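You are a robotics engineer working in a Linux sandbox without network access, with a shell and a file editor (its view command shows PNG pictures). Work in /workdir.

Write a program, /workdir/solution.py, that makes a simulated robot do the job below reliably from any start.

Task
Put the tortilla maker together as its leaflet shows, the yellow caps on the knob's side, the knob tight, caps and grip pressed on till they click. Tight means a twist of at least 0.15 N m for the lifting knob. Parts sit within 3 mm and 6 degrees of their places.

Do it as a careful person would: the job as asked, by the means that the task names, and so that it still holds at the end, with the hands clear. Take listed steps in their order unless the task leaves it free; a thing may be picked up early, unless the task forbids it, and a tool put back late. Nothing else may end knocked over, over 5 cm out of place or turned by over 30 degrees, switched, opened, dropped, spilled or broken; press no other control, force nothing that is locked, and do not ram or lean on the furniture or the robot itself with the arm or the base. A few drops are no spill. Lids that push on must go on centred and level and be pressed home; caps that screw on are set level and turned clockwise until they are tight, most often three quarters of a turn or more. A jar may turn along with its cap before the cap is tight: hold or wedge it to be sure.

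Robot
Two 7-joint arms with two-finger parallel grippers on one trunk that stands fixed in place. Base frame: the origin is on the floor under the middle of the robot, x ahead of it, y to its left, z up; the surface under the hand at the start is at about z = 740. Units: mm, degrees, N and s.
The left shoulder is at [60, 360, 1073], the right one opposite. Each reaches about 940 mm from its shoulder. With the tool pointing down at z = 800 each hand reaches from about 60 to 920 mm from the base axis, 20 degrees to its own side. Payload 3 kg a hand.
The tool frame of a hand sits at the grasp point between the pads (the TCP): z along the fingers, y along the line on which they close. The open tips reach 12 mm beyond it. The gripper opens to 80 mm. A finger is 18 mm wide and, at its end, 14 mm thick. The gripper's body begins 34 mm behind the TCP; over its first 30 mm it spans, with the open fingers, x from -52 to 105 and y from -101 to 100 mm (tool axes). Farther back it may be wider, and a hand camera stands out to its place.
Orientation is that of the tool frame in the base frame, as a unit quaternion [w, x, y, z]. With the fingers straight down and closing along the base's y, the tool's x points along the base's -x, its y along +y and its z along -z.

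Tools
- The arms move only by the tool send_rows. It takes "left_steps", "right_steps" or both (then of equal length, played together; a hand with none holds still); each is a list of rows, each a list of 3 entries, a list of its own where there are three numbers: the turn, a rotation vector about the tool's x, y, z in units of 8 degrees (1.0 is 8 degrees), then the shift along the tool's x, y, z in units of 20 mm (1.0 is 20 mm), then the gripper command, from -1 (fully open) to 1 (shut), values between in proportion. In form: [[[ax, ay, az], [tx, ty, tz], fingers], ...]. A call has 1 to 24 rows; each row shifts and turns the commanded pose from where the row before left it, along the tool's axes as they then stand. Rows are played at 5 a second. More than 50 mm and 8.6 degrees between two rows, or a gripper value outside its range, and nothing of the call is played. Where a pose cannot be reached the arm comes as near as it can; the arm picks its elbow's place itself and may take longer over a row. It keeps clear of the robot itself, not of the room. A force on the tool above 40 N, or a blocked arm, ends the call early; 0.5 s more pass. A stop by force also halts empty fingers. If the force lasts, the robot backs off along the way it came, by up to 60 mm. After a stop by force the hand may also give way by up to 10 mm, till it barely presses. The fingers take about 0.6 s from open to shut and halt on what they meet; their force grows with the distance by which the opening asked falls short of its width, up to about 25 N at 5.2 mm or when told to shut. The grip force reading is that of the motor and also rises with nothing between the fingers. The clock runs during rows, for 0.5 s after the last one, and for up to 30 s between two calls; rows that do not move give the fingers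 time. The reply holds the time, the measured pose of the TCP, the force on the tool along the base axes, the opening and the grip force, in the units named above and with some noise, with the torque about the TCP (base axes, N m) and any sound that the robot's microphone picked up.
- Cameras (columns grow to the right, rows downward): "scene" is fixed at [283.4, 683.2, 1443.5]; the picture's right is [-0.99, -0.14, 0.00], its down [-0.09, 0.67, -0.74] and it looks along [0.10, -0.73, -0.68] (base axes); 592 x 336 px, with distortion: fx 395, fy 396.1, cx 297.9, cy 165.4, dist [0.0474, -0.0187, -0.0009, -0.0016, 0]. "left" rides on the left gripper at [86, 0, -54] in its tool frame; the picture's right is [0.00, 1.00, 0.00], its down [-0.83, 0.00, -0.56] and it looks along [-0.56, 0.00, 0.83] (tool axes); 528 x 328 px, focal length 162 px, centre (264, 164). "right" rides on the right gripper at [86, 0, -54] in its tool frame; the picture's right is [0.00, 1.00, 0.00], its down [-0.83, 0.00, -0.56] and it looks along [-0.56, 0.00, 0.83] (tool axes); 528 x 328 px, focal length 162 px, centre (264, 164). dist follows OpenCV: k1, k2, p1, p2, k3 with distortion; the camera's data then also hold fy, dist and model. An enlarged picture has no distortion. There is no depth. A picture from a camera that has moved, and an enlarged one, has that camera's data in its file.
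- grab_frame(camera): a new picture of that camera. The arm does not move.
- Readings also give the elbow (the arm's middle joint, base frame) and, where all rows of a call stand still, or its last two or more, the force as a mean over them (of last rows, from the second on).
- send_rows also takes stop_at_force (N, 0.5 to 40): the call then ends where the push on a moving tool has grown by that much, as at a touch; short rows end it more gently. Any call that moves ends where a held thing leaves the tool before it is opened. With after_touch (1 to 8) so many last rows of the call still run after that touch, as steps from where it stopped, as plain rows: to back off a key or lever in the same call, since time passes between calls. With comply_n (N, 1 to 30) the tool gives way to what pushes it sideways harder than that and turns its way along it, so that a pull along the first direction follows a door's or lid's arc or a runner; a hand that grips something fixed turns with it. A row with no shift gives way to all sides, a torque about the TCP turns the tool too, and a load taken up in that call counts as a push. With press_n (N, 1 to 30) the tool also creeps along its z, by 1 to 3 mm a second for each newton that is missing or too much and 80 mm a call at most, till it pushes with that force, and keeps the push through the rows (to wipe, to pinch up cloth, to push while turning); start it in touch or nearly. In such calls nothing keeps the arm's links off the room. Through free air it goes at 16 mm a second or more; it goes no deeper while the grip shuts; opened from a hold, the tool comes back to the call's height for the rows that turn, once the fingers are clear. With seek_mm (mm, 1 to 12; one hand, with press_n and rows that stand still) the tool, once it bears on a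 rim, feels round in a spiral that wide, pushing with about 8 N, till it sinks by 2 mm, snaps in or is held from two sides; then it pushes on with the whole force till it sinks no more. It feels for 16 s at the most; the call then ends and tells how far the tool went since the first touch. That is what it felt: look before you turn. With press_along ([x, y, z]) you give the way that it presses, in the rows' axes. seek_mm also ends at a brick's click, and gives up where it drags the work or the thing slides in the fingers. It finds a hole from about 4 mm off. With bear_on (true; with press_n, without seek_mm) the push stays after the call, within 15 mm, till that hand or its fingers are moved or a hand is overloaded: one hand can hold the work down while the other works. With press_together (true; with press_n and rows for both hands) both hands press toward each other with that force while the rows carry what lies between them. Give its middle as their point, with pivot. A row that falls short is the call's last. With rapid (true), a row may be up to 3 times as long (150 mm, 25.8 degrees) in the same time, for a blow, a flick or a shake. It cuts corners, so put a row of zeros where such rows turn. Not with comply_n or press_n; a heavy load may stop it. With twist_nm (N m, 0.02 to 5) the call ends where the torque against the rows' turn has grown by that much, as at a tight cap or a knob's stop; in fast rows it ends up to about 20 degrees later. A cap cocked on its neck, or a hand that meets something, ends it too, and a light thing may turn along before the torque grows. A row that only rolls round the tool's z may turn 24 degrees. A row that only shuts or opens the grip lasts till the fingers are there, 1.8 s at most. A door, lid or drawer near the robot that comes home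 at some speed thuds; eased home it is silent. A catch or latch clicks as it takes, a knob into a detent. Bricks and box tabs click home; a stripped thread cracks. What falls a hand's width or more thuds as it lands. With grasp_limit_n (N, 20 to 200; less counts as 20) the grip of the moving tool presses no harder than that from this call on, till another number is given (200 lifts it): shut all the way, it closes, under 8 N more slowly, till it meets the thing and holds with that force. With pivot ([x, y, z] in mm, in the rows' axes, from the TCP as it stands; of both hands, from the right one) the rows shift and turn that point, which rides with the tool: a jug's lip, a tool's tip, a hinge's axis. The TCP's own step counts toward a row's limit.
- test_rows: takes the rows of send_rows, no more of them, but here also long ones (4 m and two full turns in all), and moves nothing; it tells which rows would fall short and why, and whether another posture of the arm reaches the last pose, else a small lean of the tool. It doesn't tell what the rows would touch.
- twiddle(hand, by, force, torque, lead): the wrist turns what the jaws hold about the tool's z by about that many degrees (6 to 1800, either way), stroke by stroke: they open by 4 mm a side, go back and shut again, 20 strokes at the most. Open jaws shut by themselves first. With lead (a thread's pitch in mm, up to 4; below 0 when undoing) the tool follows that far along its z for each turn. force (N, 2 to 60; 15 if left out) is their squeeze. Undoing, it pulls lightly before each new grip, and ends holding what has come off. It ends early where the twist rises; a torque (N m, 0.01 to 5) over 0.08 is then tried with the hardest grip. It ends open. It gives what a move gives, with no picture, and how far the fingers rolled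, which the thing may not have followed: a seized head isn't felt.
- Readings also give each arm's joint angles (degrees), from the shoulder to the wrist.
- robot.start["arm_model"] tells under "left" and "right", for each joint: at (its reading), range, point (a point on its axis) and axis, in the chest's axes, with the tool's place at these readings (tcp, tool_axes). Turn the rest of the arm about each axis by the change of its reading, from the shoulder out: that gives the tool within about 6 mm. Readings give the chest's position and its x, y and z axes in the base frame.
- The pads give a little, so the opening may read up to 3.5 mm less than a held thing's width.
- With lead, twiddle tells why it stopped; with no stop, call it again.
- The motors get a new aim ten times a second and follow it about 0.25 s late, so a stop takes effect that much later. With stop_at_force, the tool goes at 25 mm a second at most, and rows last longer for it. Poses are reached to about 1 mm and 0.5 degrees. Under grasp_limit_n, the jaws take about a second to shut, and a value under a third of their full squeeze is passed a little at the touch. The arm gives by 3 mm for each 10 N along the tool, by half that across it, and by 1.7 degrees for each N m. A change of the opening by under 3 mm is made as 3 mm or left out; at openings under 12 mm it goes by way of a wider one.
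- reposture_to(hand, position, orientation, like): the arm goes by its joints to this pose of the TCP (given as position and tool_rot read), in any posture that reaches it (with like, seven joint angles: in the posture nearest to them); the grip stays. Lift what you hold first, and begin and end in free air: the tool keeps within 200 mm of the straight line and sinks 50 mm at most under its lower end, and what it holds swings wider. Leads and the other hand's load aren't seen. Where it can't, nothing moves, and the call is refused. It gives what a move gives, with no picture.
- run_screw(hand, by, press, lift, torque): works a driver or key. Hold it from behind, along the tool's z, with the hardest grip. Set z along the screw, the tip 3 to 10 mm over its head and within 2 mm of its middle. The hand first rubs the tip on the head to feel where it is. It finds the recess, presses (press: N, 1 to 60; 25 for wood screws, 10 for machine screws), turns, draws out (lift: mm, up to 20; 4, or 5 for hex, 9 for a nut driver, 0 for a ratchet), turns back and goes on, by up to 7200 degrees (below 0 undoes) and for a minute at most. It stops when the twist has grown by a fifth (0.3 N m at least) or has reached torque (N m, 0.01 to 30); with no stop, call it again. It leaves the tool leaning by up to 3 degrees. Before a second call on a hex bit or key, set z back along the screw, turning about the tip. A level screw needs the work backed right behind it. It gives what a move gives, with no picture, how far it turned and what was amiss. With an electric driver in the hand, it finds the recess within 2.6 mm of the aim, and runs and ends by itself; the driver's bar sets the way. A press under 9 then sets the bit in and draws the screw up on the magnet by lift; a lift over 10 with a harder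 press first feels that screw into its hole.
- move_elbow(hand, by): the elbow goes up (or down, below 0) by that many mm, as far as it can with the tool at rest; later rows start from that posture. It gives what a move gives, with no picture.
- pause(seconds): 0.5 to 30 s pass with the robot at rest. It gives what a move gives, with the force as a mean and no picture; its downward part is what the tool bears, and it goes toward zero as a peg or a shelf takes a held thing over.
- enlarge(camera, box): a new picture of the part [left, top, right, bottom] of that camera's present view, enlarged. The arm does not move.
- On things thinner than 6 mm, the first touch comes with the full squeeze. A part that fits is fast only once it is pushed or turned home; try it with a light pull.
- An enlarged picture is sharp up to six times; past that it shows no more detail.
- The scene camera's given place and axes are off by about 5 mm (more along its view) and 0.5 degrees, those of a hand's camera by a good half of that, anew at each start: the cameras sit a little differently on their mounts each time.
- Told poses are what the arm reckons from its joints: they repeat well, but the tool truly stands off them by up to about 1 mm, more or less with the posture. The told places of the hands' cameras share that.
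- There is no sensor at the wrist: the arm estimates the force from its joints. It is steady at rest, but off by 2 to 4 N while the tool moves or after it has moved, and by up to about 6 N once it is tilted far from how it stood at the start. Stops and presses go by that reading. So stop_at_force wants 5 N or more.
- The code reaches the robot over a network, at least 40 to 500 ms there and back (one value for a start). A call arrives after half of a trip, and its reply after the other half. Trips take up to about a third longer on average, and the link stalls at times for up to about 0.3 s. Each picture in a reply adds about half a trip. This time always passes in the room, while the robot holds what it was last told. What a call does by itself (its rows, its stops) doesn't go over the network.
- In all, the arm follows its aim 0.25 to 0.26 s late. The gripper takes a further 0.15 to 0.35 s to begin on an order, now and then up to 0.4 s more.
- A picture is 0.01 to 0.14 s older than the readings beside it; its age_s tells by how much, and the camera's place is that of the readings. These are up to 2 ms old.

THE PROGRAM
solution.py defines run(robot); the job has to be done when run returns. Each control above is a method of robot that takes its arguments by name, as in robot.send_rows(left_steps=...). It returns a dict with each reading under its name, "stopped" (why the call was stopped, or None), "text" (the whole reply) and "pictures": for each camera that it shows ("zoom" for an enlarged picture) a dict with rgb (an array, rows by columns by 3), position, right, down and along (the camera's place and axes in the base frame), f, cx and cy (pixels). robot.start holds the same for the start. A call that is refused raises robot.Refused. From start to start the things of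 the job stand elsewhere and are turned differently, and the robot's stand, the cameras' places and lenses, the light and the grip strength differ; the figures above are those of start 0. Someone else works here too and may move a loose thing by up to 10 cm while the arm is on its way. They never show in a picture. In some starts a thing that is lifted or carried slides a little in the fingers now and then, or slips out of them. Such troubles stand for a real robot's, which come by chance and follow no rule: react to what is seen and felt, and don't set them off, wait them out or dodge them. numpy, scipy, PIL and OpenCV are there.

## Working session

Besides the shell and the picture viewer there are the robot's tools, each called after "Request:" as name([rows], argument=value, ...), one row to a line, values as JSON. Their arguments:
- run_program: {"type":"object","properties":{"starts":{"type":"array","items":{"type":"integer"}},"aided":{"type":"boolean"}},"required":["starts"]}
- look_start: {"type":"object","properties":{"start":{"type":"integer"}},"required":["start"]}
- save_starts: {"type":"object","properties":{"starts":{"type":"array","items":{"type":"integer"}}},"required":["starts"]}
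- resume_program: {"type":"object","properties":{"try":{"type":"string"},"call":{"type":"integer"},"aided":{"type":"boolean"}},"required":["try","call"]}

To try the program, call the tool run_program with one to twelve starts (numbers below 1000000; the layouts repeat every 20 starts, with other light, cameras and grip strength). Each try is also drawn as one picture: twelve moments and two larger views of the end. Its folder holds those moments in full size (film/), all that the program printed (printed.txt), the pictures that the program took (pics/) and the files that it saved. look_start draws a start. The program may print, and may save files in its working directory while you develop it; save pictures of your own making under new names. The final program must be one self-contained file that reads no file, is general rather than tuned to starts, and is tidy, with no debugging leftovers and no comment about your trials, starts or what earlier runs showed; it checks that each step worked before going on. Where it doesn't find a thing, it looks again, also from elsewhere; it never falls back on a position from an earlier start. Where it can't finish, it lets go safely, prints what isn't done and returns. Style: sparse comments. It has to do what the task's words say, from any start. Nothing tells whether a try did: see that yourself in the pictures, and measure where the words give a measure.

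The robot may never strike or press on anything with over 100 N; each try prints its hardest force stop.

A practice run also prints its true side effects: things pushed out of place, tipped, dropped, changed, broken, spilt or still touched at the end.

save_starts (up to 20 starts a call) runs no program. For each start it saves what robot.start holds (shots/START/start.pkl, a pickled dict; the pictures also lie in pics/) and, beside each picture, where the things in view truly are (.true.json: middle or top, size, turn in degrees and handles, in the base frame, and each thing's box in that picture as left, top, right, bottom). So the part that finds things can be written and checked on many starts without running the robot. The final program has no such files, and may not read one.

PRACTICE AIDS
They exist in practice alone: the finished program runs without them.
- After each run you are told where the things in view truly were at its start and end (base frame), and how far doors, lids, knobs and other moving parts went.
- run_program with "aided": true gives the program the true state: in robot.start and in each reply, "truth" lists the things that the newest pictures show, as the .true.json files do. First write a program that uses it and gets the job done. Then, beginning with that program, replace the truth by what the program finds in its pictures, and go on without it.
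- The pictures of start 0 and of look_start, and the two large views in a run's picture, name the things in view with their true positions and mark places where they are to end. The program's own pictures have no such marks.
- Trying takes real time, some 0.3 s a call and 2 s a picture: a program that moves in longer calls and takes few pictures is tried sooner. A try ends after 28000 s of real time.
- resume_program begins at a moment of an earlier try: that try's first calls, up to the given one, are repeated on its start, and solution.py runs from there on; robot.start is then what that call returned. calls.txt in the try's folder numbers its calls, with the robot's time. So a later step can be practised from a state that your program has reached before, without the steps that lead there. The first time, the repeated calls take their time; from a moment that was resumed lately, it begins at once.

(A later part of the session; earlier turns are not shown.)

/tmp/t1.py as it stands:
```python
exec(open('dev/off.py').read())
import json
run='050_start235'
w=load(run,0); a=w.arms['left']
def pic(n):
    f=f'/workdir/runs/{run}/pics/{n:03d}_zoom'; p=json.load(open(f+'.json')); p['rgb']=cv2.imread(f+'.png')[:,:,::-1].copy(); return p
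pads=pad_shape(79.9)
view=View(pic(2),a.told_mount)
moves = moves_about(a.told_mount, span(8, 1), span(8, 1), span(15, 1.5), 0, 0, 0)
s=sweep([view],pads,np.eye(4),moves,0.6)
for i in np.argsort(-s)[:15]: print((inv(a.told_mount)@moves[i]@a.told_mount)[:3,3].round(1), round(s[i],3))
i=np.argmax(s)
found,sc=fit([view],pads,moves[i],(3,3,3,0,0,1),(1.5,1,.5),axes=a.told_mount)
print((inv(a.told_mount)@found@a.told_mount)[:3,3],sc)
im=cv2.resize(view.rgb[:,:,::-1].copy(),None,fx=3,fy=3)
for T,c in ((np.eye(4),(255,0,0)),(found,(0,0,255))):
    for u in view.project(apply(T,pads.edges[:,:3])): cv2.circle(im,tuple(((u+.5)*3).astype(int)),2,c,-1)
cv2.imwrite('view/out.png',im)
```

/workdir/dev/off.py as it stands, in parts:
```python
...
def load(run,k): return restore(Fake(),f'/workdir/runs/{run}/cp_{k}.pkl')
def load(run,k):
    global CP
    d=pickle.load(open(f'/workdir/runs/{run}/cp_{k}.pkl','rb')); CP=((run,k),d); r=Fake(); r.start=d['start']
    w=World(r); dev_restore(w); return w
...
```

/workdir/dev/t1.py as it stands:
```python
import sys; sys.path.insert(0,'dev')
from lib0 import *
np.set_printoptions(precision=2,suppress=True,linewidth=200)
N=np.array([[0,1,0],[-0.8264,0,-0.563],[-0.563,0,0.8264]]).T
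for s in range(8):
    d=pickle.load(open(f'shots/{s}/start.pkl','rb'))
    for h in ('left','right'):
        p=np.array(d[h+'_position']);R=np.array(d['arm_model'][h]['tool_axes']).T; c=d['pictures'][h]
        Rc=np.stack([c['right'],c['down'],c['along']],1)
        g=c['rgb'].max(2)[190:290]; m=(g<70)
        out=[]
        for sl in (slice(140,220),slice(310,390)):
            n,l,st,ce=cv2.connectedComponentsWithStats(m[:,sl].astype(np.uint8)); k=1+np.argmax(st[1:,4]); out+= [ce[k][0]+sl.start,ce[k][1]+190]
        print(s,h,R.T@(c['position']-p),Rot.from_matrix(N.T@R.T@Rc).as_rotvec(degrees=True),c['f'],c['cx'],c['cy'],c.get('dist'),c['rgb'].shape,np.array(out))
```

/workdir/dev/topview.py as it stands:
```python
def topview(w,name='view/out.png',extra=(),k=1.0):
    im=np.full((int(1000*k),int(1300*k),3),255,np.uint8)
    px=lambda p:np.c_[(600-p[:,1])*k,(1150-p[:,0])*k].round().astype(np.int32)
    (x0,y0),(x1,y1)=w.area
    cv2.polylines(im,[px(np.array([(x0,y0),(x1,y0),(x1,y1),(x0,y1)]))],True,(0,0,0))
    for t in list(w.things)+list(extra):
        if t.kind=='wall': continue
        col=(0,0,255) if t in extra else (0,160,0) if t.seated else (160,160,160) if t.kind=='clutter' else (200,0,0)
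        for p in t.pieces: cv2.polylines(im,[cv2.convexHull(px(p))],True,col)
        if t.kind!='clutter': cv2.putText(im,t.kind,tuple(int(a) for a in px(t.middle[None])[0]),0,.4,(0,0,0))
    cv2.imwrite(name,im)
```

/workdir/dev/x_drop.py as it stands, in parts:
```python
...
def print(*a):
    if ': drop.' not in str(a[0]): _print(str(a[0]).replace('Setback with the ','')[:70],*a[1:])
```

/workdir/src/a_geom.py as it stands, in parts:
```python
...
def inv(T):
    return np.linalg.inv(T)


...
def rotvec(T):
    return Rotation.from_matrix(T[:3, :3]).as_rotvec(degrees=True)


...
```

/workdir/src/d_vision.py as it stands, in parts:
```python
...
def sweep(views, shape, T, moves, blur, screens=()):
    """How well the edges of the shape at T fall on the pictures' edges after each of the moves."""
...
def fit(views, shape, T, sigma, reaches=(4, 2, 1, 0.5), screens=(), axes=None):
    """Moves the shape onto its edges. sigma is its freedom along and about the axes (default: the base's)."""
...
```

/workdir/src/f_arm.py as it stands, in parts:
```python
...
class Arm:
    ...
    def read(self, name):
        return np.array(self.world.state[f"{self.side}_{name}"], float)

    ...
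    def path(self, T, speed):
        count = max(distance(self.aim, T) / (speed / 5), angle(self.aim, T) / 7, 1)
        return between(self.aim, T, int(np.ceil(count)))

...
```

View /workdir/view/out.png

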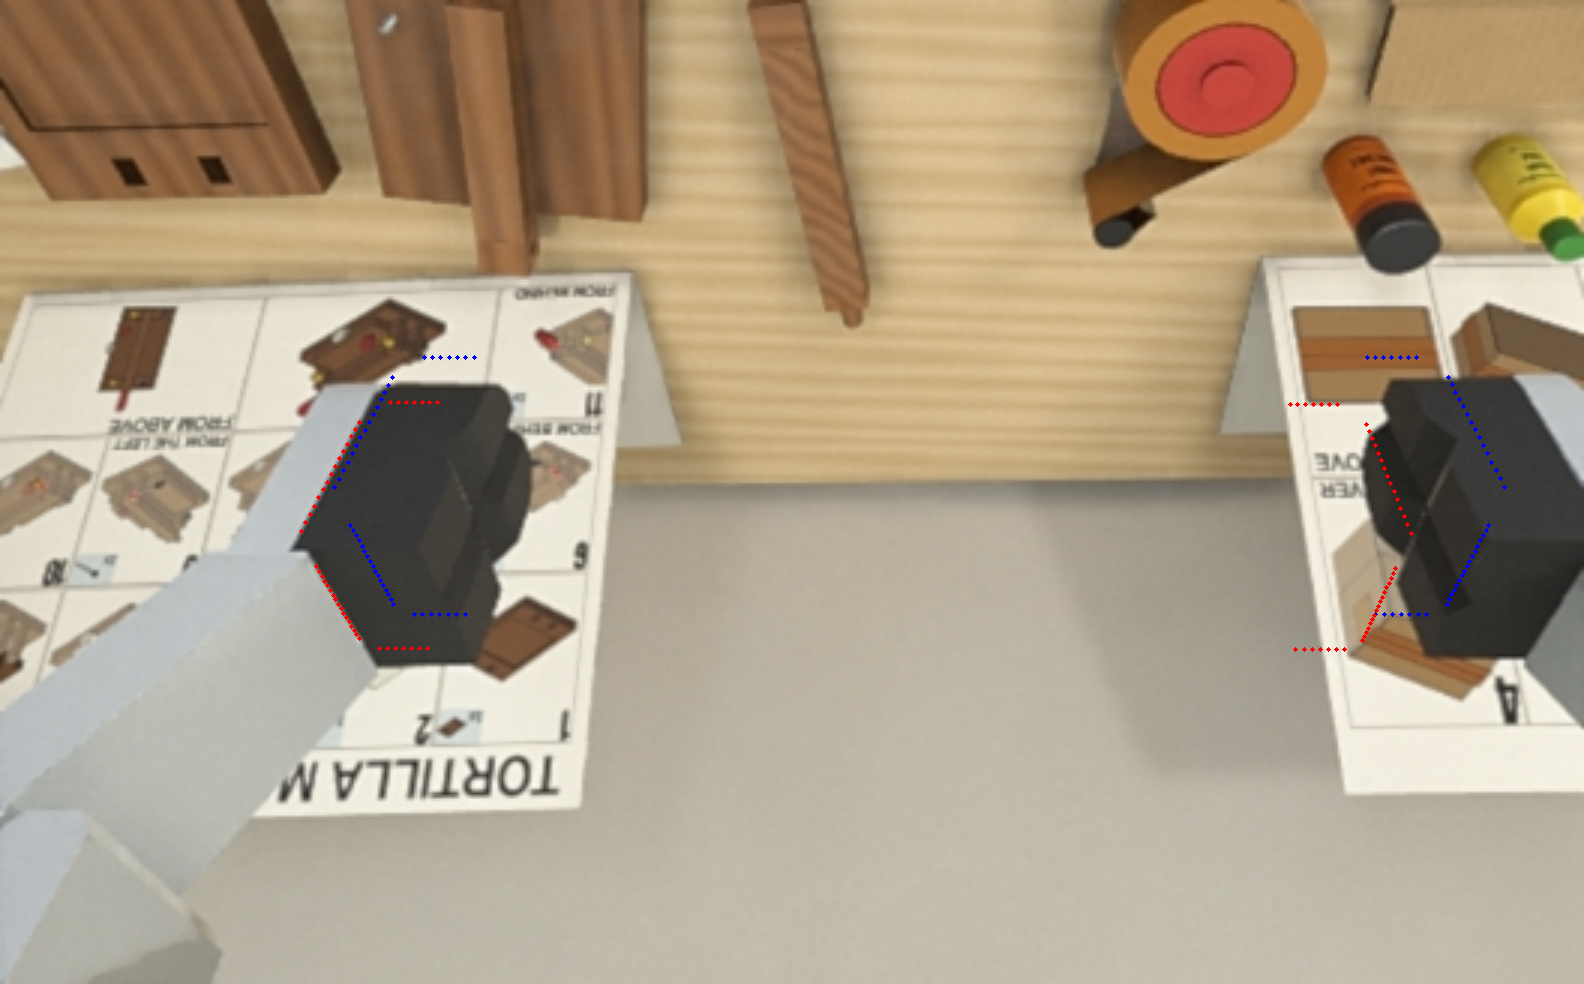

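```bash
cd /workdir && cat >> /tmp/t1.py <<'E'
for i in np.argsort(-s)[:12]:
    found,sc=fit([view],pads,moves[i],(3,3,3,0,0,1),(1.5,1,.5),axes=a.told_mount)
    print((inv(a.told_mount)@found@a.told_mount)[:3,3],sc, sweep([view],pads,np.eye(4),found[None],0.6))
E
python3 /tmp/t1.py | tail -12; cat src/e_find.py; grep -n "mount\|FAILED" runs/050_start237/log.txt | head -12
```

```text
[-5.63  5.9   4.72] 0.6000234408951972 [0.41]
[ 2.28 -0.62 -8.81] 0.9973551336629891 [0.46]
[-5.68  5.92  4.79] 0.5925349951924189 [0.4]
[-5.64  5.92  4.76] 0.60005292268065 [0.4]
[-5.29  5.67  4.2 ] 0.6133087289155178 [0.42]
[-5.25  5.66  4.15] 0.6131264800408288 [0.42]
[ 2.28 -0.62 -8.81] 0.9947776522165463 [0.46]
[-5.67  5.93  4.8 ] 0.5919345860248026 [0.4]
[-5.41  5.75  4.39] 0.643645627019198 [0.42]
[-5.51  9.35  7.08] 0.46068731173063104 [0.37]
[-5.68  5.92  4.79] 0.5923558737191817 [0.4]
[-7.66  1.74  4.48] 0.4044203667511718 [0.35]
# ---------------------------------------------------------------- finding things

def table_tint(views):
    """The table's colour: the warmer half of the brighter half of what lies on its plane."""
    spots = np.stack(np.meshgrid(span(180, 12) + 650, span(480, 12), TABLE), -1).reshape(-1, 3)
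    samples = []
    for view in views:
        uv = view.project(spots)
        u, v = uv[view.inside(uv)].round().astype(int).T
        if len(u) > 50:
            samples.append(view.chroma[v, u][view.smooth[v, u, 1] >= np.median(view.smooth[v, u, 1])])
    samples = np.vstack(samples)
    tint = np.median(samples[samples[:, 1] > np.median(samples[:, 1])], 0)
    for _ in range(3):
        tint = samples[np.linalg.norm(samples - tint, axis=1) < 0.08].mean(0)
    return tint


COLOUR = {"base": "walnut", "plate": "walnut", "lever": "walnut", "tall post": "walnut", "short post": "walnut",
          "leaflet": "white", "liner": "white", "holder": "shade", "rest": "other", "grip": "red", "knob": "red",
          "cap": "yellow", "pin": "steel"}
UPRIGHT = np.eye(4)
POST_STANCES = [UPRIGHT, turn(Y, 90), turn(X, 90), turn(X, 180)]
STANCES = {"leaflet": [turn(Y, 30)], "lever": [UPRIGHT, turn(Y, 90)], "short post": POST_STANCES, "tall post": POST_STANCES,
           "cap": [UPRIGHT, turn(Y, 90), turn(Y, -90)], "grip": [UPRIGHT, turn(Y, -90)], "knob": [UPRIGHT, turn(Y, 74), turn(Y, 180)],
           "pin": [turn(Y, 4.2)]}
LOOKALIKES = {"plate": [turn(Z, 180)], "liner": [turn(Z, a) for a in (90, 180, 270)],
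              "lever": [shift(0, 7, 0) @ turn(Z, 180), shift(0, 31, 0) @ turn(Z, 180)],
              "short post": [shift(0, 0, 66) @ turn(X, 180)], "tall post": [shift(0, 0, 90) @ turn(X, 180)],
              "cap": [shift(17.4, 0, 0) @ turn(Z, 180)], "grip": [shift(57, 0, 0) @ turn(Z, 180)]}
SPURS = {"lever": (0, 137, 11), "plate": (0, 105, 32), "liner": (86, 0, 2)}  # what tells a part's ends apart
FIXTURES = ("base", "rest", "holder", "leaflet")
DECKS = {"base": 24, "plate": 20}  # the heights of the broad faces on which a post may come to lie
FREE = (6, 6, 6, 10, 10, 10)
REGION = np.array([(150, -660), (1100, 520)])
CELL = 4


def hull(views, colour, corner, size, known=(), cell=CELL, doubt=0.02):
    """For each cell of a grid (z, x, y), the share of the views in which it has the colour."""
    hits, votes = np.zeros((2, size[2], size[0], size[1]), np.float32)
    like = [t for t in known
            if colour in ("vivid", "other", COLOUR.get(t.kind)) or (colour, COLOUR.get(t.kind)) == ("steel", "white")]
    for view in views:
        mask = view.mask(colour)
        explained = view.cover([p for t in like for p in t.pieces], 2)
        screened = view.cover([p for t in known for p in t.pieces], 1)
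        weight = np.where(explained, 0.05, np.where(screened & ~mask, 0.3, 1.0)) * ~view.cover(view.hand.pieces[:7], 5)
        layers = np.dstack([weight * np.where(explained, 0.4, mask), weight]).astype(np.float32)
        lens = np.array([(view.f, 0, view.centre[0]), (0, view.f, view.centre[1]), (0, 0, 1)]) @ inv(view.pose)[:3]
        for k in range(size[2]):
            to_pixels = np.c_[cell * lens[:, 1], cell * lens[:, 0], lens @ (*corner[:2], corner[2] + cell * k, 1)]
            warped = cv2.warpPerspective(layers, to_pixels, (size[1], size[0]), flags=cv2.INTER_NEAREST | cv2.WARP_INVERSE_MAP)
            hits[k] += warped[..., 0]
            votes[k] += warped[..., 1]
    return hits / (votes + doubt)


def on_floor(shape, T):
    T = T @ shift(-shape.skin.mean(0))
    return raised(T, -apply(T, shape.skin)[:, 2].min())


@functools.cache
def probes(kind, stance):
    """A stance set on the floor, and points that should and should not have the thing's colour."""
    shape = SHAPES[kind]
    T = STANCES.get(kind, [UPRIGHT])[stance]
    if kind == "leaflet":
        foot = np.outer(span(205, 10), Y) + Z
        ends = np.array([(x, y, 1) for x in range(3, 20, 2) for y in (-200, 200)])
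        return raised(T, 5), np.vstack([foot + 6 * X, ends]), np.vstack([foot - 6 * X, ends * (1, 1.15, 1)])
    if kind == "rest":
        loads = [(-81, -43), (-81, -3), (52, -43), (52, -3), (-20, 39), (20, 39)]
        gaps = [(x, y) for x in (-81, -20, 52) for y in (-23, 16, -62)] + [(85, -43), (85, -3), (-60, 39), (60, 39)]
        return T, *(np.array([(x + d, y + e, 16) for x, y in spots for d in (-4, 4) for e in (-3, 3)]) for spots in (loads, gaps))
    T = on_floor(shape, T)
    if kind == "holder":
        holes = np.array([(x + dx, dy, 21) for x in (-72, -24, 24, 72) for dx in (-4, 4) for dy in (-7, 0, 7)])
        return T, holes, np.vstack([holes + 17 * X, holes - 17 * X])
    skin, solids = apply(T, shape.skin), shape.placed(T)
    points = np.random.default_rng(0).uniform(skin.min(0) - (9, 9, 0), skin.max(0) + 9, (40000, 3))
    gap, lateral = clearances(points, solids), clearances(points * (1, 1, 0), [p[np.abs(p[:, 2]) < 0.9] for p in solids])
    return T, points[gap < -0.7][:160], points[(gap > 4) & (gap < 9) & (lateral > -10)][:160]


def alike(kind, A, B, shift_limit, turn_limit):
    shape = SHAPES[kind]
    if np.linalg.norm(apply(A, shape.middle) - apply(B, shape.middle)) > shift_limit:
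        return False
    if kind in ROUND:
        return lean(A[:3, :3] @ ROUND[kind], B[:3, :3] @ ROUND[kind]) < turn_limit
    return min(angle(A @ twin, B) for twin in twins(kind)) < turn_limit


def shortlist(kind, found):
    """The best of these scored poses, without near repeats."""
    best = []
    for score, T in sorted(found, key=lambda f: -f[0]):
        if len(best) == 12 or score < 0.3 or best and score < best[0][0] - 0.15:
            break
        if not any(alike(kind, T, U, 15, 25) for _, U in best):
            best.append((score, T))
    return best


def guesses(grid, corner, kind, levels):
    """The poses at which the thing best fills the coloured cells."""
    large = SHAPES[kind].is_large
    pad = 60 if large else 20
    padded = np.pad(grid, ((0, 26), (pad, pad), (pad, pad)), "edge")
    strides = np.array(padded.strides)[[1, 2, 0]] // padded.itemsize
    yaws = span(40, 2) if kind == "leaflet" else range(0, 360, 4 if large else 15)
    found = []
    for stance, level in itertools.product(range(len(STANCES.get(kind, [UPRIGHT]))), levels):
        pose, inner, outer = probes(kind, stance)
        layer = grid[min(int((level + inner[:, 2].mean()) / CELL), len(grid) - 1)]
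        cells = np.argwhere(cv2.dilate(layer, None, iterations=9 if kind in ("holder", "rest") else 1) > 0.55)
        cells = cells[(cells % 2 == 0).all(1)] if large else cells
        for yaw in yaws if len(cells) else ():
            spun = shift(CELL / 2, CELL / 2, level) @ turn(Z, yaw)
            filled, spilt = (padded.ravel()[((cells + pad) @ strides[:2])[:, None] + (apply(spun, p) // CELL).astype(int) @ strides]
                             for p in (inner, outer))
            score = filled.mean(1) - 0.6 * spilt.mean(1)
            T = shift(*corner[:2], TABLE + level) @ turn(Z, yaw) @ pose
            found += [(score[k], shift(*(CELL * cells[k]), 0) @ T) for k in np.argsort(-score)[:3]]
    return shortlist(kind, found)


def guesses_on(host, views, kind, known):
    """The poses on top of a thing of its own colour at which the part's edges show best."""
    corner, close, found = host.middle - (200, 200, 0), sharpest(views, host, 4), []
    grid = hull(views, COLOUR[kind], corner, (100, 100, 30))
    cells = np.argwhere(grid > 0.5)
    grid[tuple(cells[clearances(corner + CELL * cells[:, [1, 2, 0]], screens_for(host, known) + host.solids) < -2].T)] = 0
    moves = moves_about(host.pose, *(span(half, 3) for half in host.shape.hi[:2]), 0, 0, 0, 0)
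    for stance, yaw in itertools.product(range(len(STANCES[kind])), range(0, 360, 15)):
        pose, inner, _ = probes(kind, stance)
        T = host.pose @ shift(DECKS[host.kind] * Z) @ turn(Z, yaw)
        x, y, z = ((apply(T, inner[:40]) + moves[:, None, :3, 3] - corner) / CELL).round().astype(int).clip(0, (99, 99, 29)).T
        if len(coloured := moves[grid[z, x, y].mean(0) > 0.78]):
            score = 1.5 * sweep(close, SHAPES[kind], T @ pose, coloured, 1.2)
            found += [(score[k], coloured[k] @ T @ pose) for k in np.argsort(-score)[:2]]
    return shortlist(kind, found)


def sharpest(views, thing, count=5):
    points = thing.points
    shares = [v.inside(v.project(points)).mean() for v in views]
    showing = [v for v, share in zip(views, shares) if share > 0.4 * max(shares)]
    return sorted(showing, key=lambda v: np.linalg.norm(v.pose[:3, 3] - thing.middle) / v.f)[:count]


def screens_for(thing, known):
    return [s for t in known if t is not thing and t.kind in SHAPES and t.clearance(thing.points, cap=90) < 90 for s in t.solids]


def grounded(thing):
    """The pose set exactly level on the table or on the rest; None where the thing doesn't lie so."""
    up = max(np.vstack([thing.pose[:3, :3].T, -thing.pose[:3, :3].T]), key=lambda axis: axis[2])
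    T = shift(thing.middle) @ turn(unit(np.cross(up, Z)), lean(up, Z)) @ shift(-thing.middle) @ thing.pose
    drop = min(apply(T, thing.shape.skin)[:, 2].min() - TABLE - np.array([-0.5, 5.5]), key=abs)
    return raised(T, -drop) if lean(up, Z) < 2.5 and abs(drop) < 2.5 else None


def credit(views, shape, T, score, known):
    """The score of a pose, less where little of the thing would show or where it would lie inside another."""
    body, screens = apply(T, shape.pieces[0]), [s for t in known for s in t.solids]
    room = min([t.clearance(body) for t in known if t.kind in SHAPES] + [apply(T, shape.skin)[:, 2].min() - TABLE])
    shown = sum(len(view.outline(shape, T, screens)[0]) for view in views) / len(shape.edges)
    return score * min(1, shown / 0.4) * (room > -6)


def settle(views, thing, known):
    """Takes a rough pose to the best one near it. Returns how well that is borne out."""
    views, screens, shape = sharpest(views, thing), screens_for(thing, known), thing.shape
    slide = span(15, 3) if shape.is_large else span(6, 2)
    moves = moves_about(shift(thing.middle), slide, slide, 0, 0, 0, span(2, 2) if shape.is_large else span(14, 7))
    T = moves[np.argmax(sweep(views, shape, thing.pose, moves, 1.5, screens))] @ thing.pose
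    results = [fit(views, shape, T, (6, 6, 0, 0, 0, 6), (4, 2, 1.2), screens)]
    if results[0][1] < 0.85 and thing.kind not in FIXTURES:
        T, score = fit(views, shape, T, FREE, (6, 4, 3, 2, 1.2), screens)
        results.append((T, score - 0.04))
    thing.pose, score = max([(T, credit(views, shape, T, score, known)) for T, score in results], key=lambda r: r[1])
    return score


def tip_up(views, thing, known):
    """Like settle, for a thing that leans on another."""
    views, screens, shape, points = sharpest(views, thing), screens_for(thing, known), thing.shape, thing.points[::3]
    tilts = span(28, 4) if shape.is_large else span(42, 7)
    moves = moves_about(shift(thing.middle), span(8, 4), span(8, 4), 0, tilts, tilts, 0)
    moves[:, 2, 3] = points[:, 2].min() - (moves[:, 2, :3] @ points.T).min(1)
    best = moves[np.argsort(-sweep(views, shape, thing.pose, moves, 2, screens))[:4]]
    results = [fit(views, shape, move @ thing.pose, FREE, (6, 4, 3, 2, 1.2), screens) for move in best]
    thing.pose, score = max([(T, credit(views, shape, T, score, known)) for T, score in results], key=lambda r: r[1])
    return score - 0.04


def search(views, kind, known, area, levels=(0,)):
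    """The likeliest thing of this kind in the area that is not yet known, and how sure that is."""
    corner = np.r_[area[0], TABLE + CELL / 2]
    height = max(levels) + (100 if kind in ("tall post", "short post", "grip") else 52)
    grid = hull(views, COLOUR[kind], corner, (np.r_[area[1] - area[0], height] // CELL).astype(int).tolist(), known)

    def lacks_spur(thing):
        cell = np.roll(apply(thing.pose, SPURS.get(kind, 0 * X)) - corner, 1) / CELL
        return kind in SPURS and grid[tuple(np.clip(cell.round().astype(int), 0, np.array(grid.shape) - 1))] < 0.35

    hosts = [t for t in known if t.kind in DECKS and "post" in kind and any(levels)]
    best, top, filled = None, 0.0, 0.0
    for filling, T in sum((guesses_on(host, views, kind, known) for host in hosts), guesses(grid, corner, kind, levels)):
        thing = Thing(kind, T)
        score = settle(views, thing, known) - 0.2 * lacks_spur(thing)
        if score + filling > top + filled:
            best, top, filled = thing, score, filling
        if top > 0.88:
            break
    poses = [best.pose @ other for other in LOOKALIKES.get(kind, []) + [UPRIGHT]] if best else []
    for refine in (settle, tip_up):
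        for thing in [Thing(kind, T) for T in poses if refine is settle or top < 0.72 and kind not in FIXTURES]:
            score = refine(views, thing, known) - 0.2 * lacks_spur(thing)
            if score > top:
                best, top = thing, score
    return best, top


def table_area(views):
    size = (np.ptp(REGION, axis=0) // CELL).tolist()
    top = hull(views, "table", np.r_[REGION[0], TABLE], size + [1])[0] > 0.5
    top = cv2.morphologyEx(top.astype(np.uint8), cv2.MORPH_OPEN, np.ones((5, 5)))
    rows = top.mean(1) > 0.25
    return np.array([REGION[0] + CELL * np.array([rows.argmax(), (top[rows].mean(0) > 0.15).argmax()]), REGION[1]])


def clutter(views, known, area, cell=12):
    """Blocks around whatever else stands on the table."""
    corner = np.r_[area[0], TABLE + cell / 2]
    grid = hull(views, "vivid", corner, (np.ptp(area, axis=0) // cell).astype(int).tolist() + [12], known, cell, 1.0) > 0.72
    points = corner + cell * np.argwhere(grid & grid[:4].any(0))[:, [1, 2, 0]]
    points = points[clearances(points, [s for t in known for s in t.solids]) > 22]
    tiles = points[:, :2] // (4 * cell)
    groups = [points[(tiles == tile).all(1)] for tile in np.unique(tiles, axis=0)]
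    shape = Shape()
    for group in (g for g in groups if len(g) > 3):
        shape.block((*(group.min(0)[:2] - cell / 2), TABLE), group.max(0) + cell / 2, 24)
    return [Thing("clutter", np.eye(4), shape)] if shape.solids else []


2:[7 6s r6] mount left [-0.17 -0.17  0.09 -0.08  0.07 -0.06  0.    0.    0.    0.    0.    0.  ] 1.00 None []
3:[14 13s r12] mount right [ 1.65 -0.27 -0.62  0.02 -0.45  0.22  0.    0.    0.    0.    0.    0.  ] 0.34 None []
4:[14 13s r12] FAILED Failed('the right camera does not show its fingers') 
13:      self.fit_mount()
15:    File "solution.py", line 1223, in fit_mount
20:[23 21s r18] mount left [-0.13 -0.14  0.06 -0.06  0.05 -0.05  0.    0.    0.    0.    0.    0.  ] 1.00 None []
21:[30 28s r24] mount right [-0.36 -0.15  0.11 -0.09  0.17 -0.01  0.    0.    0.    0.    0.    0.  ] 0.30 None []
22:[30 28s r24] FAILED Failed('the right camera does not show its fingers') 
31:      self.fit_mount()
33:    File "solution.py", line 1223, in fit_mount
38:[39 36s r30] mount left [-0.14 -0.15  0.06 -0.06  0.06 -0.05  0.    0.    0.    0.    0.    0.  ] 1.00 None []
39:[46 43s r36] mount right [ 0.06 -0.47  0.39 -0.29 -0.02  0.02  0.    0.    0.    0.    0.    0.  ] 0.95 None []
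```

```bash
cd /workdir && cat src/g_look.py; sed -n 1,70p src/c_parts.py; sed -n 105,150p src/c_parts.py
```

```text
# ---------------------------------------------------------------- looking

TILES = [(x, y, x + 0.5, y + 0.5) for x in (0, 0.5) for y in (0, 0.4)]
FLAT = (3, 3, 0, 0, 0, 3)  # the freedom of a thing that slides on a level surface
STUBBY = ("short post", "tall post", "cap", "knob")
WANTED = [["leaflet"], ["base"], ["liner"], ["plate"], ["lever"], ["holder"], ["rest"],
          ["tall post", "short post"] * 2, ["grip"], ["knob"], ["cap"] * 2, ["pin"] * 2]


def scan(arm, sway):
    """Pictures of this arm's half of the table."""
    views = []
    for far, y in ((False, 370), (False, 110), (True, 110), (True, 370)):
        x = np.clip(table_area(views)[0, 0] + 330, 540, 700) if far else 400
        arm.travel(pinch((x - sway, (y - sway) * SIDE[arm.side], TABLE + 320), 0, 12))
        arm.rest()
        views += [arm.look(box=box) for box in TILES]
        if arm.tint is None and len(views) > len(TILES):
            arm.tint = table_tint(views)
            for view in views:
                view.tint = arm.tint
    arm.park()
    return views


def identify(world, views, groups, levels=(0,)):
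    """Adds the things that are missing from the world, where the views show them."""
    for group in groups:
        while missing := [k for k in dict.fromkeys(group) if len(world.all(k)) < group.count(k)]:
            thing, score = max((search(views, k, world.around(), world.area, levels) for k in missing), key=lambda r: r[1])
            log("found", missing, thing and thing.kind, thing and thing.middle, score)  # DEV
            if score < 0.42:
                break
            world.things.append(thing)
            if (level := grounded(thing)) is not None:
                thing.pose = level
            if thing.kind == "leaflet":
                world.area[1, 0] = min(1020, thing.pose[0, 3] + 90)
            if thing.kind == "rest":
                world.things += [Thing(kind, thing.pose @ T) for kind, T in ON_REST if not world.all(kind)]


def above(arm, point, height):
    """Poses that put the camera straight above a point."""
    return [pinch(point + height * Z, yaw, 20) @ shift(-arm.mount[:3, 3]) for yaw in range(0, 360, 30)]


def sight_in(arm, views):
    """Corrects the camera's aim, and these views of it, by looking at the base from all round."""
    base, around = arm.world.base, []
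    poses = [T for T in above(arm, base.middle - 40 * X, 290)[::2] if arm.effort(T, arm.opening) < 9]
    for T in sorted(poses, key=lambda T: arm.chain.solve(T)[0][6]):
        arm.travel(T)
        arm.rest()
        around.append(arm.look(base.points))
    arm.park()
    arm.fit_mount(around + sharpest(views, base, 4), base)
    for view in views + around:
        view.pose = view.hand.pose @ arm.mount
    return around


def find_base(world, scans):
    views = sum(scans.values(), [])
    world.area = table_area(views) + [(8, 8), (0, 0)]
    world.things = [Thing("wall", shift(0, world.area[0, 1], 0), Shape().block((-400, -300, 0), (1500, -33, 2000), 2000))]
    identify(world, views, WANTED[:2])
    if not world.all("base"):
        raise Failed("the base is nowhere to be seen")
    views = [view for arm, own_views in scans.items() for view in sight_in(arm, own_views)]
    follow_base(world, views)
    sides = [support(views, notch_shape(), world.base.pose @ turn(Z, a), tolerance=1.5) for a in (0, 180)]
    log("notch", sides)  # DEV
    if abs(sides[0] - sides[1]) < 0.2:
        raise Failed("the base's notch is nowhere to be seen")
    world.base.pose = world.base.pose @ turn(Z, 180 * np.argmax(sides))


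def survey(world, afresh=False):
    """Looks over the whole table and brings what is known of it up to date."""
    for arm in world.arms.values():
        arm.park()
    sway = next(world.sways)
    scans = {arm: scan(arm, sway) for arm in world.arms.values()}
    views = sum(scans.values(), [])
    world.things = [t for t in world.things if t.kind != "clutter"]
    if afresh:
        find_base(world, scans)
    dump_views(world, views)  # DEV
    forget_moved(world, views)
    follow_base(world, views)
    identify(world, views, WANTED)
    identify(world, views, WANTED, (6, 22, 44, 64))
    world.things += clutter(views, world.around(), world.area)


def is_there(views, thing, known):
    """False where the views show other colours in the thing's place."""
    points = thing.points[::3]
    points = points + 0.3 * (points.mean(0) - points) if thing.kind != "pin" else apply(thing.pose, np.outer(span(5, 1) + 9, X))
    screens, seen = screens_for(thing, known), []
    for view in views:
        uv = view.project(points)
        shown = view.inside(uv) & ~hidden(points, view.pose[:3, 3], view.screens, 4) & ~hidden(points, view.pose[:3, 3], screens)
        if shown.any():
            seen += view.mask(COLOUR[thing.kind])[tuple(uv[shown].round().astype(int).T[::-1])].tolist()
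    return len(seen) < len(points) / 2 or np.mean(seen) > 0.6


def forget_moved(world, views, centre=None):
    parts = [t for t in world.around() if t.kind in GRASPS and not t.seated]
    gone = [t for t in parts if (centre is None or np.linalg.norm(t.middle - centre) < 260) and not is_there(views, t, world.around())]
    world.things = [t for t in world.things if t not in gone]
    log("gone", [t.kind for t in gone]) if gone else None  # DEV
    return gone


def joined(things):
    """One shape for things that move together, in the frame of the first."""
    whole = Shape()
    for thing in things:
        whole.join(thing.shape, inv(things[0].pose) @ thing.pose)
    return Thing(things[0].kind, things[0].pose, whole)


def follow_base(world, views):
    """Finds the base again, with all that is fitted to it, wherever it has been shifted."""
    whole = joined(world.assembly)
    views, sigma = sharpest(views, whole, 8), (8, 8, 0, 0, 0, 8)
    T, score = fit(views, whole.shape, whole.pose, sigma, (6, 3, 1.5))
    if score < 0.6:
        moves = moves_about(shift(whole.middle), span(112, 8), span(112, 8), 0, 0, 0, span(44, 4))
        for move in moves[np.argsort(-sweep(views, whole.shape, whole.pose, moves, 4))[:8]]:
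            T, score = max((T, score), fit(views, whole.shape, move @ whole.pose, sigma, (8, 5, 3, 1.5)), key=lambda r: r[1])
    log("follow_base", score, distance(T, whole.pose), angle(T, whole.pose))  # DEV
    if score < 0.35:
        raise Failed("the base is nowhere to be seen")
    world.carry(T @ inv(whole.pose))


def peer(arm, point, *others):
    """Brings the camera straight above a point, if it can without the fingers hiding the others."""
    hiding = lambda T: sum(max(0, -T[:2, 0] @ unit((other - point)[:2]) - 0.5) for other in others)
    arm.travel(min(above(arm, point, 130), key=lambda T: arm.effort(T, arm.opening) + angle(T, arm.aim) / 90 + 6 * hiding(T)))
    arm.rest()


def near(point, reach):
    return point + reach * np.vstack([np.eye(3), -np.eye(3)])


def refit(world, views, thing, sigma, axes=None, start=None, known=None):
    """The thing's pose in close views, and how well they bear it out."""
    screens, reaches = screens_for(thing, known or world.things), (3, 1.5, 0.8, 0.5)
    start = thing.pose if start is None else start
    T, score = fit(views, thing.shape, start, sigma, reaches, screens, axes)
    if score < 0.7:
        wider = fit(views, thing.shape, start, 2 * np.array(sigma), (9, 6, 4) + reaches, screens, axes)
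        T, score = max((T, score), wider, key=lambda r: r[1])
    show(world, views, thing, T, score, screens)  # DEV
    return T, score


def hides_tip(arm, hold):
    """Whether the hand hides the tip of a pin from its own camera."""
    return hidden(apply(hold, [(101, 0, 0)]), arm.mount[:3, 3], hand_shape(18).solids[:7])[0]


def see_held(arm, views=None):
    """Measures how the part sits in the fingers. Its tilt is only taken up where it has clearly changed."""
    world, thing, freedom = arm.world, arm.held, (3, 1, 3, 1, 5, 1)
    views = views or [arm.look(apply(arm.pose @ arm.hold, thing.shape.skin))]
    tool = views[-1].hand.pose
    thing.pose = tool @ arm.hold
    T, score = refit(world, views, thing, freedom, tool)
    if score < 0.7:
        wide = views + [arm.look(np.vstack([near(point, 25) for point in thing.points[::9]]))]
        moves = moves_about(tool, span(14, 2), 0, span(14, 2), 0, span(60, 3), 0)
        best = moves[np.argsort(-sweep(wide, thing.shape, thing.pose, moves, 1))[:3]]
        others = [refit(world, wide, thing, freedom, tool, move @ thing.pose) for move in best]
        T, score = max([(T, score)] + others, key=lambda r: r[1])
    if score < 0.45:
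        raise Failed(f"the {thing.kind} does not sit in the fingers as it should")
    if thing.kind in STUBBY and angle(T, thing.pose) < 3:
        T = refit(world, views, thing, (3, 1, 3, 0, 0, 0), tool, shift(T[:3, 3] - thing.pose[:3, 3]) @ thing.pose)[0]
    if thing.kind == "pin" and hides_tip(arm, arm.hold):
        log("blind", score, refit(world, views, thing, (1, 1, 3, 0, 0, 1), tool)[1], angle(T, thing.pose))  # DEV
        T = max((T, score - 0.08), refit(world, views, thing, (1, 1, 3, 0, 0, 1), tool), key=lambda r: r[1])[0]
    thing.pose, arm.hold = T, inv(tool) @ T


# ---------------------------------------------------------------- the parts
# The base's frame: x toward the notch and the knob, y toward the short posts, z up from the table.

def cross_hole(shape, half, y, z):
    for s in (-1, 1):
        shape.circle((s * half, y, z), s * X, 4.5, hole=True, weight=1.5)
    return shape


def base_shape():
    shape = Shape(3).cage((-85, -125, 0), (85, 125, 24), skip=(Z, -Z)).block((-85, -125, 0), (85, 125, 20))
    for s in (-1, 1):
        shape.block((-85, s * 71, 0), (85, s * 125, 24)).block((71, s * 16, 0), (85, s * 71, 24))
        shape.line((-85, s * 125, 24), (85, s * 125, 24), Z, s * Y).line((85, s * 16, 24), (85, s * 125, 24), Z, X)
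        for t in (-1, 1):
            shape.recess(s * 26 - 7.2, t * 103 - 11.2, s * 26 + 7.2, t * 103 + 11.2, 24, weight=2)
    shape.block((-85, -71, 0), (-71, 71, 24)).line((-85, -125, 24), (-85, 125, 24), Z, -X)
    pocket = [(85, 16), (71, 16), (71, 71), (-71, 71), (-71, -71), (71, -71), (71, -16), (85, -16)]
    for a, b in zip(pocket, pocket[1:]):
        shape.line((*a, 24), (*b, 24), Z, Z, dark=1, weight=0.4)
    return shape.line((85, -16, 20), (85, 16, 20), Z, X, weight=0.4)


def notch_shape():
    """What tells the base's two long sides apart: the notch's walls, and the unbroken rim across from them."""
    shape = Shape(2).line((-71, -13, 22.5), (-71, 13, 22.5), Z, Z)
    return shape.line((73, 16, 22.5), (83, 16, 22.5), Z, Z).line((73, -16, 22.5), (83, -16, 22.5), Z, Z)


def liner_shape():
    return (Shape(3).sheet((-69.3, -69.3, 0), (69.3, 69.3, 3.8), (X, Y, -X, -Y)).sheet((69.3, -14.8, 0), (98, 14.8, 3.8), (Y, -Y))
            .box((91, -14.5, 3.8), (98, 14.5, 21.7), 0.6, skip=(-Z,)))


def post_shape(height):
    shape = Shape(2).box((-10, -15, 16), (10, 15, height), 0.8).box((-7, -11, 0), (7, 11, 16), 0.3, skip=(Z,))
    return cross_hole(shape, 10, 0, height - 17)


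def plate_shape():
    shape = Shape(3).box((-80, -87, 0), (80, 86, 20), 0.8, skip=(-Z,)).box((-14.8, -81, 20), (14.8, 118, 45), 0.8)
    return cross_hole(shape, 14.8, 103, 33).rod((55, -51, 20), Z, 11, 2.5, (False, True))


def lever_shape():
    shape = Shape(3).box((-15, -118, 0), (15, 125, 22), 0.8).rod((0, 125, 11), Y, 24, 7, (False, True))
    return cross_hole(shape, 15, -103, 11)


def holder_shape():
    shape = Shape(4).box((-95, -22, 0), (95, 22, 21), skip=(-Z,))
    for x in (-72, -24, 24, 72):
        shape.recess(x - 8, -12, x + 8, 12, 21)
    return shape


def rest_shape():
    shape = Shape(4).box((-100, -60, 0), (100, 60, 6), skip=(-Z,))
    rails = [(-15, 15, 39, 14, 14)] + [r for y in (-43, -3) for r in ((48, 56, y, 9.5, 10.5), (-62, -20, y, 4.5, 15))]
    for (x0, x1, y, inner, top), s in itertools.product(rails, (-1, 1)):
        shape.block((x0, y + s * inner, 6), (x1, y + s * (inner + 3), top))
    for kind, T in ON_REST:
        shape.join(SHAPES[kind], T, solid=False)
    return shape


def leaflet_shape():
    """The leaning board, with y along its foot and z up its face."""
    return Shape(6).cage((0, -210, 0), (0.1, 210, 297), skip=(X,)).block((0, -210, 0), (14, 210, 297), 20)



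def twins(kind):
    """The turns after which a part looks as before."""
    if kind == "lever":
        return [np.eye(4), shift(0, 0, 22) @ turn(Y, 180)]
    return [np.eye(4), turn(Z, 180)] if kind in ("short post", "tall post", "holder") else [np.eye(4)]


class Thing:
    def __init__(self, kind, pose, shape=None):
        self.kind = kind
        self.pose = pose
        self.shape = shape or SHAPES[kind]
        self.seated = False

    @property
    def middle(self):
        return apply(self.pose, self.shape.middle)

    @property
    def points(self):
        return apply(self.pose, self.shape.skin)

    @property
    def pieces(self):
        return [apply(self.pose, points) for points in self.shape.pieces]

    @property
    def solids(self):
        return self.shape.placed(self.pose)

    def is_within(self, reach, point):
        local = (point - self.pose[:3, 3]) @ self.pose[:3, :3]
        return max(*(self.shape.lo - local), *(local - self.shape.hi)) < reach

    def clearance(self, points, radii=0.0, cap=40.0):
        local = apply(inv(self.pose), points)
        radii = np.broadcast_to(radii, len(local))
        outside = functools.reduce(np.maximum, np.maximum(self.shape.lo - local, local - self.shape.hi).T)
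        near = outside - radii < cap
        return float((clearances(local[near], self.shape.solids) - radii[near]).min(initial=cap)) if near.any() else cap
```

```bash
cd /workdir && cat > /tmp/t2.py <<'E'
exec(open('dev/off.py').read())
import os
out=[]
for r in sorted(glob.glob('runs/0[45]*')):
    r=r.split('/')[-1]
    if not os.path.exists(f'runs/{r}/cp_2.pkl'): continue
    try: w=load(r,2)
    except Exception as e: continue
    for a in w.arms.values():
        D=inv(a.told_mount)@a.mount; out.append(np.r_[D[:3,3],rotvec(D)])
out=np.array(out); print(len(out)); print(out.mean(0),out.std(0),np.abs(out).max(0),sep='\n')
E
python3 /tmp/t2.py; cat dev/ed.py
```

```text
114
[-0.96 -0.5   1.22 -0.05 -0.    0.  ]
[1.71 1.63 3.18 0.19 0.17 0.19]
[4.67 3.86 8.72 0.54 0.48 0.56]
import glob,re
def sub(old,new,count=1):
    hits=[p for p in glob.glob('/workdir/src/*.py')+['/workdir/dev/devtools.py'] if old in open(p).read()]
    assert len(hits)==1,(hits,old)
    s=open(hits[0]).read(); assert count==0 or s.count(old)==count,(s.count(old),old)
    open(hits[0],'w').write(s.replace(old,new))
def redef(name,new):
    """replace def name (top-level or method, by indentation of new)"""
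    ind=re.match(r' *',new.lstrip('\n')).group() if new.strip() else ('    ' if name.startswith('.') else '')
    name=name.lstrip('.')
    pat=re.compile(r'^'+ind+r'def '+name+r'\(.*\n(?:(?:'+ind+r' .*)?\n)*',re.M)
    hits=[p for p in glob.glob('/workdir/src/*.py') if pat.search(open(p).read())]
    assert len(hits)==1,(hits,name)
    s=open(hits[0]).read(); assert len(pat.findall(s))==1,name
    open(hits[0],'w').write(pat.sub(lambda m:(new.strip('\n')+m.group()[len(m.group().rstrip('\n')):]) if new.strip() else '',s))
```

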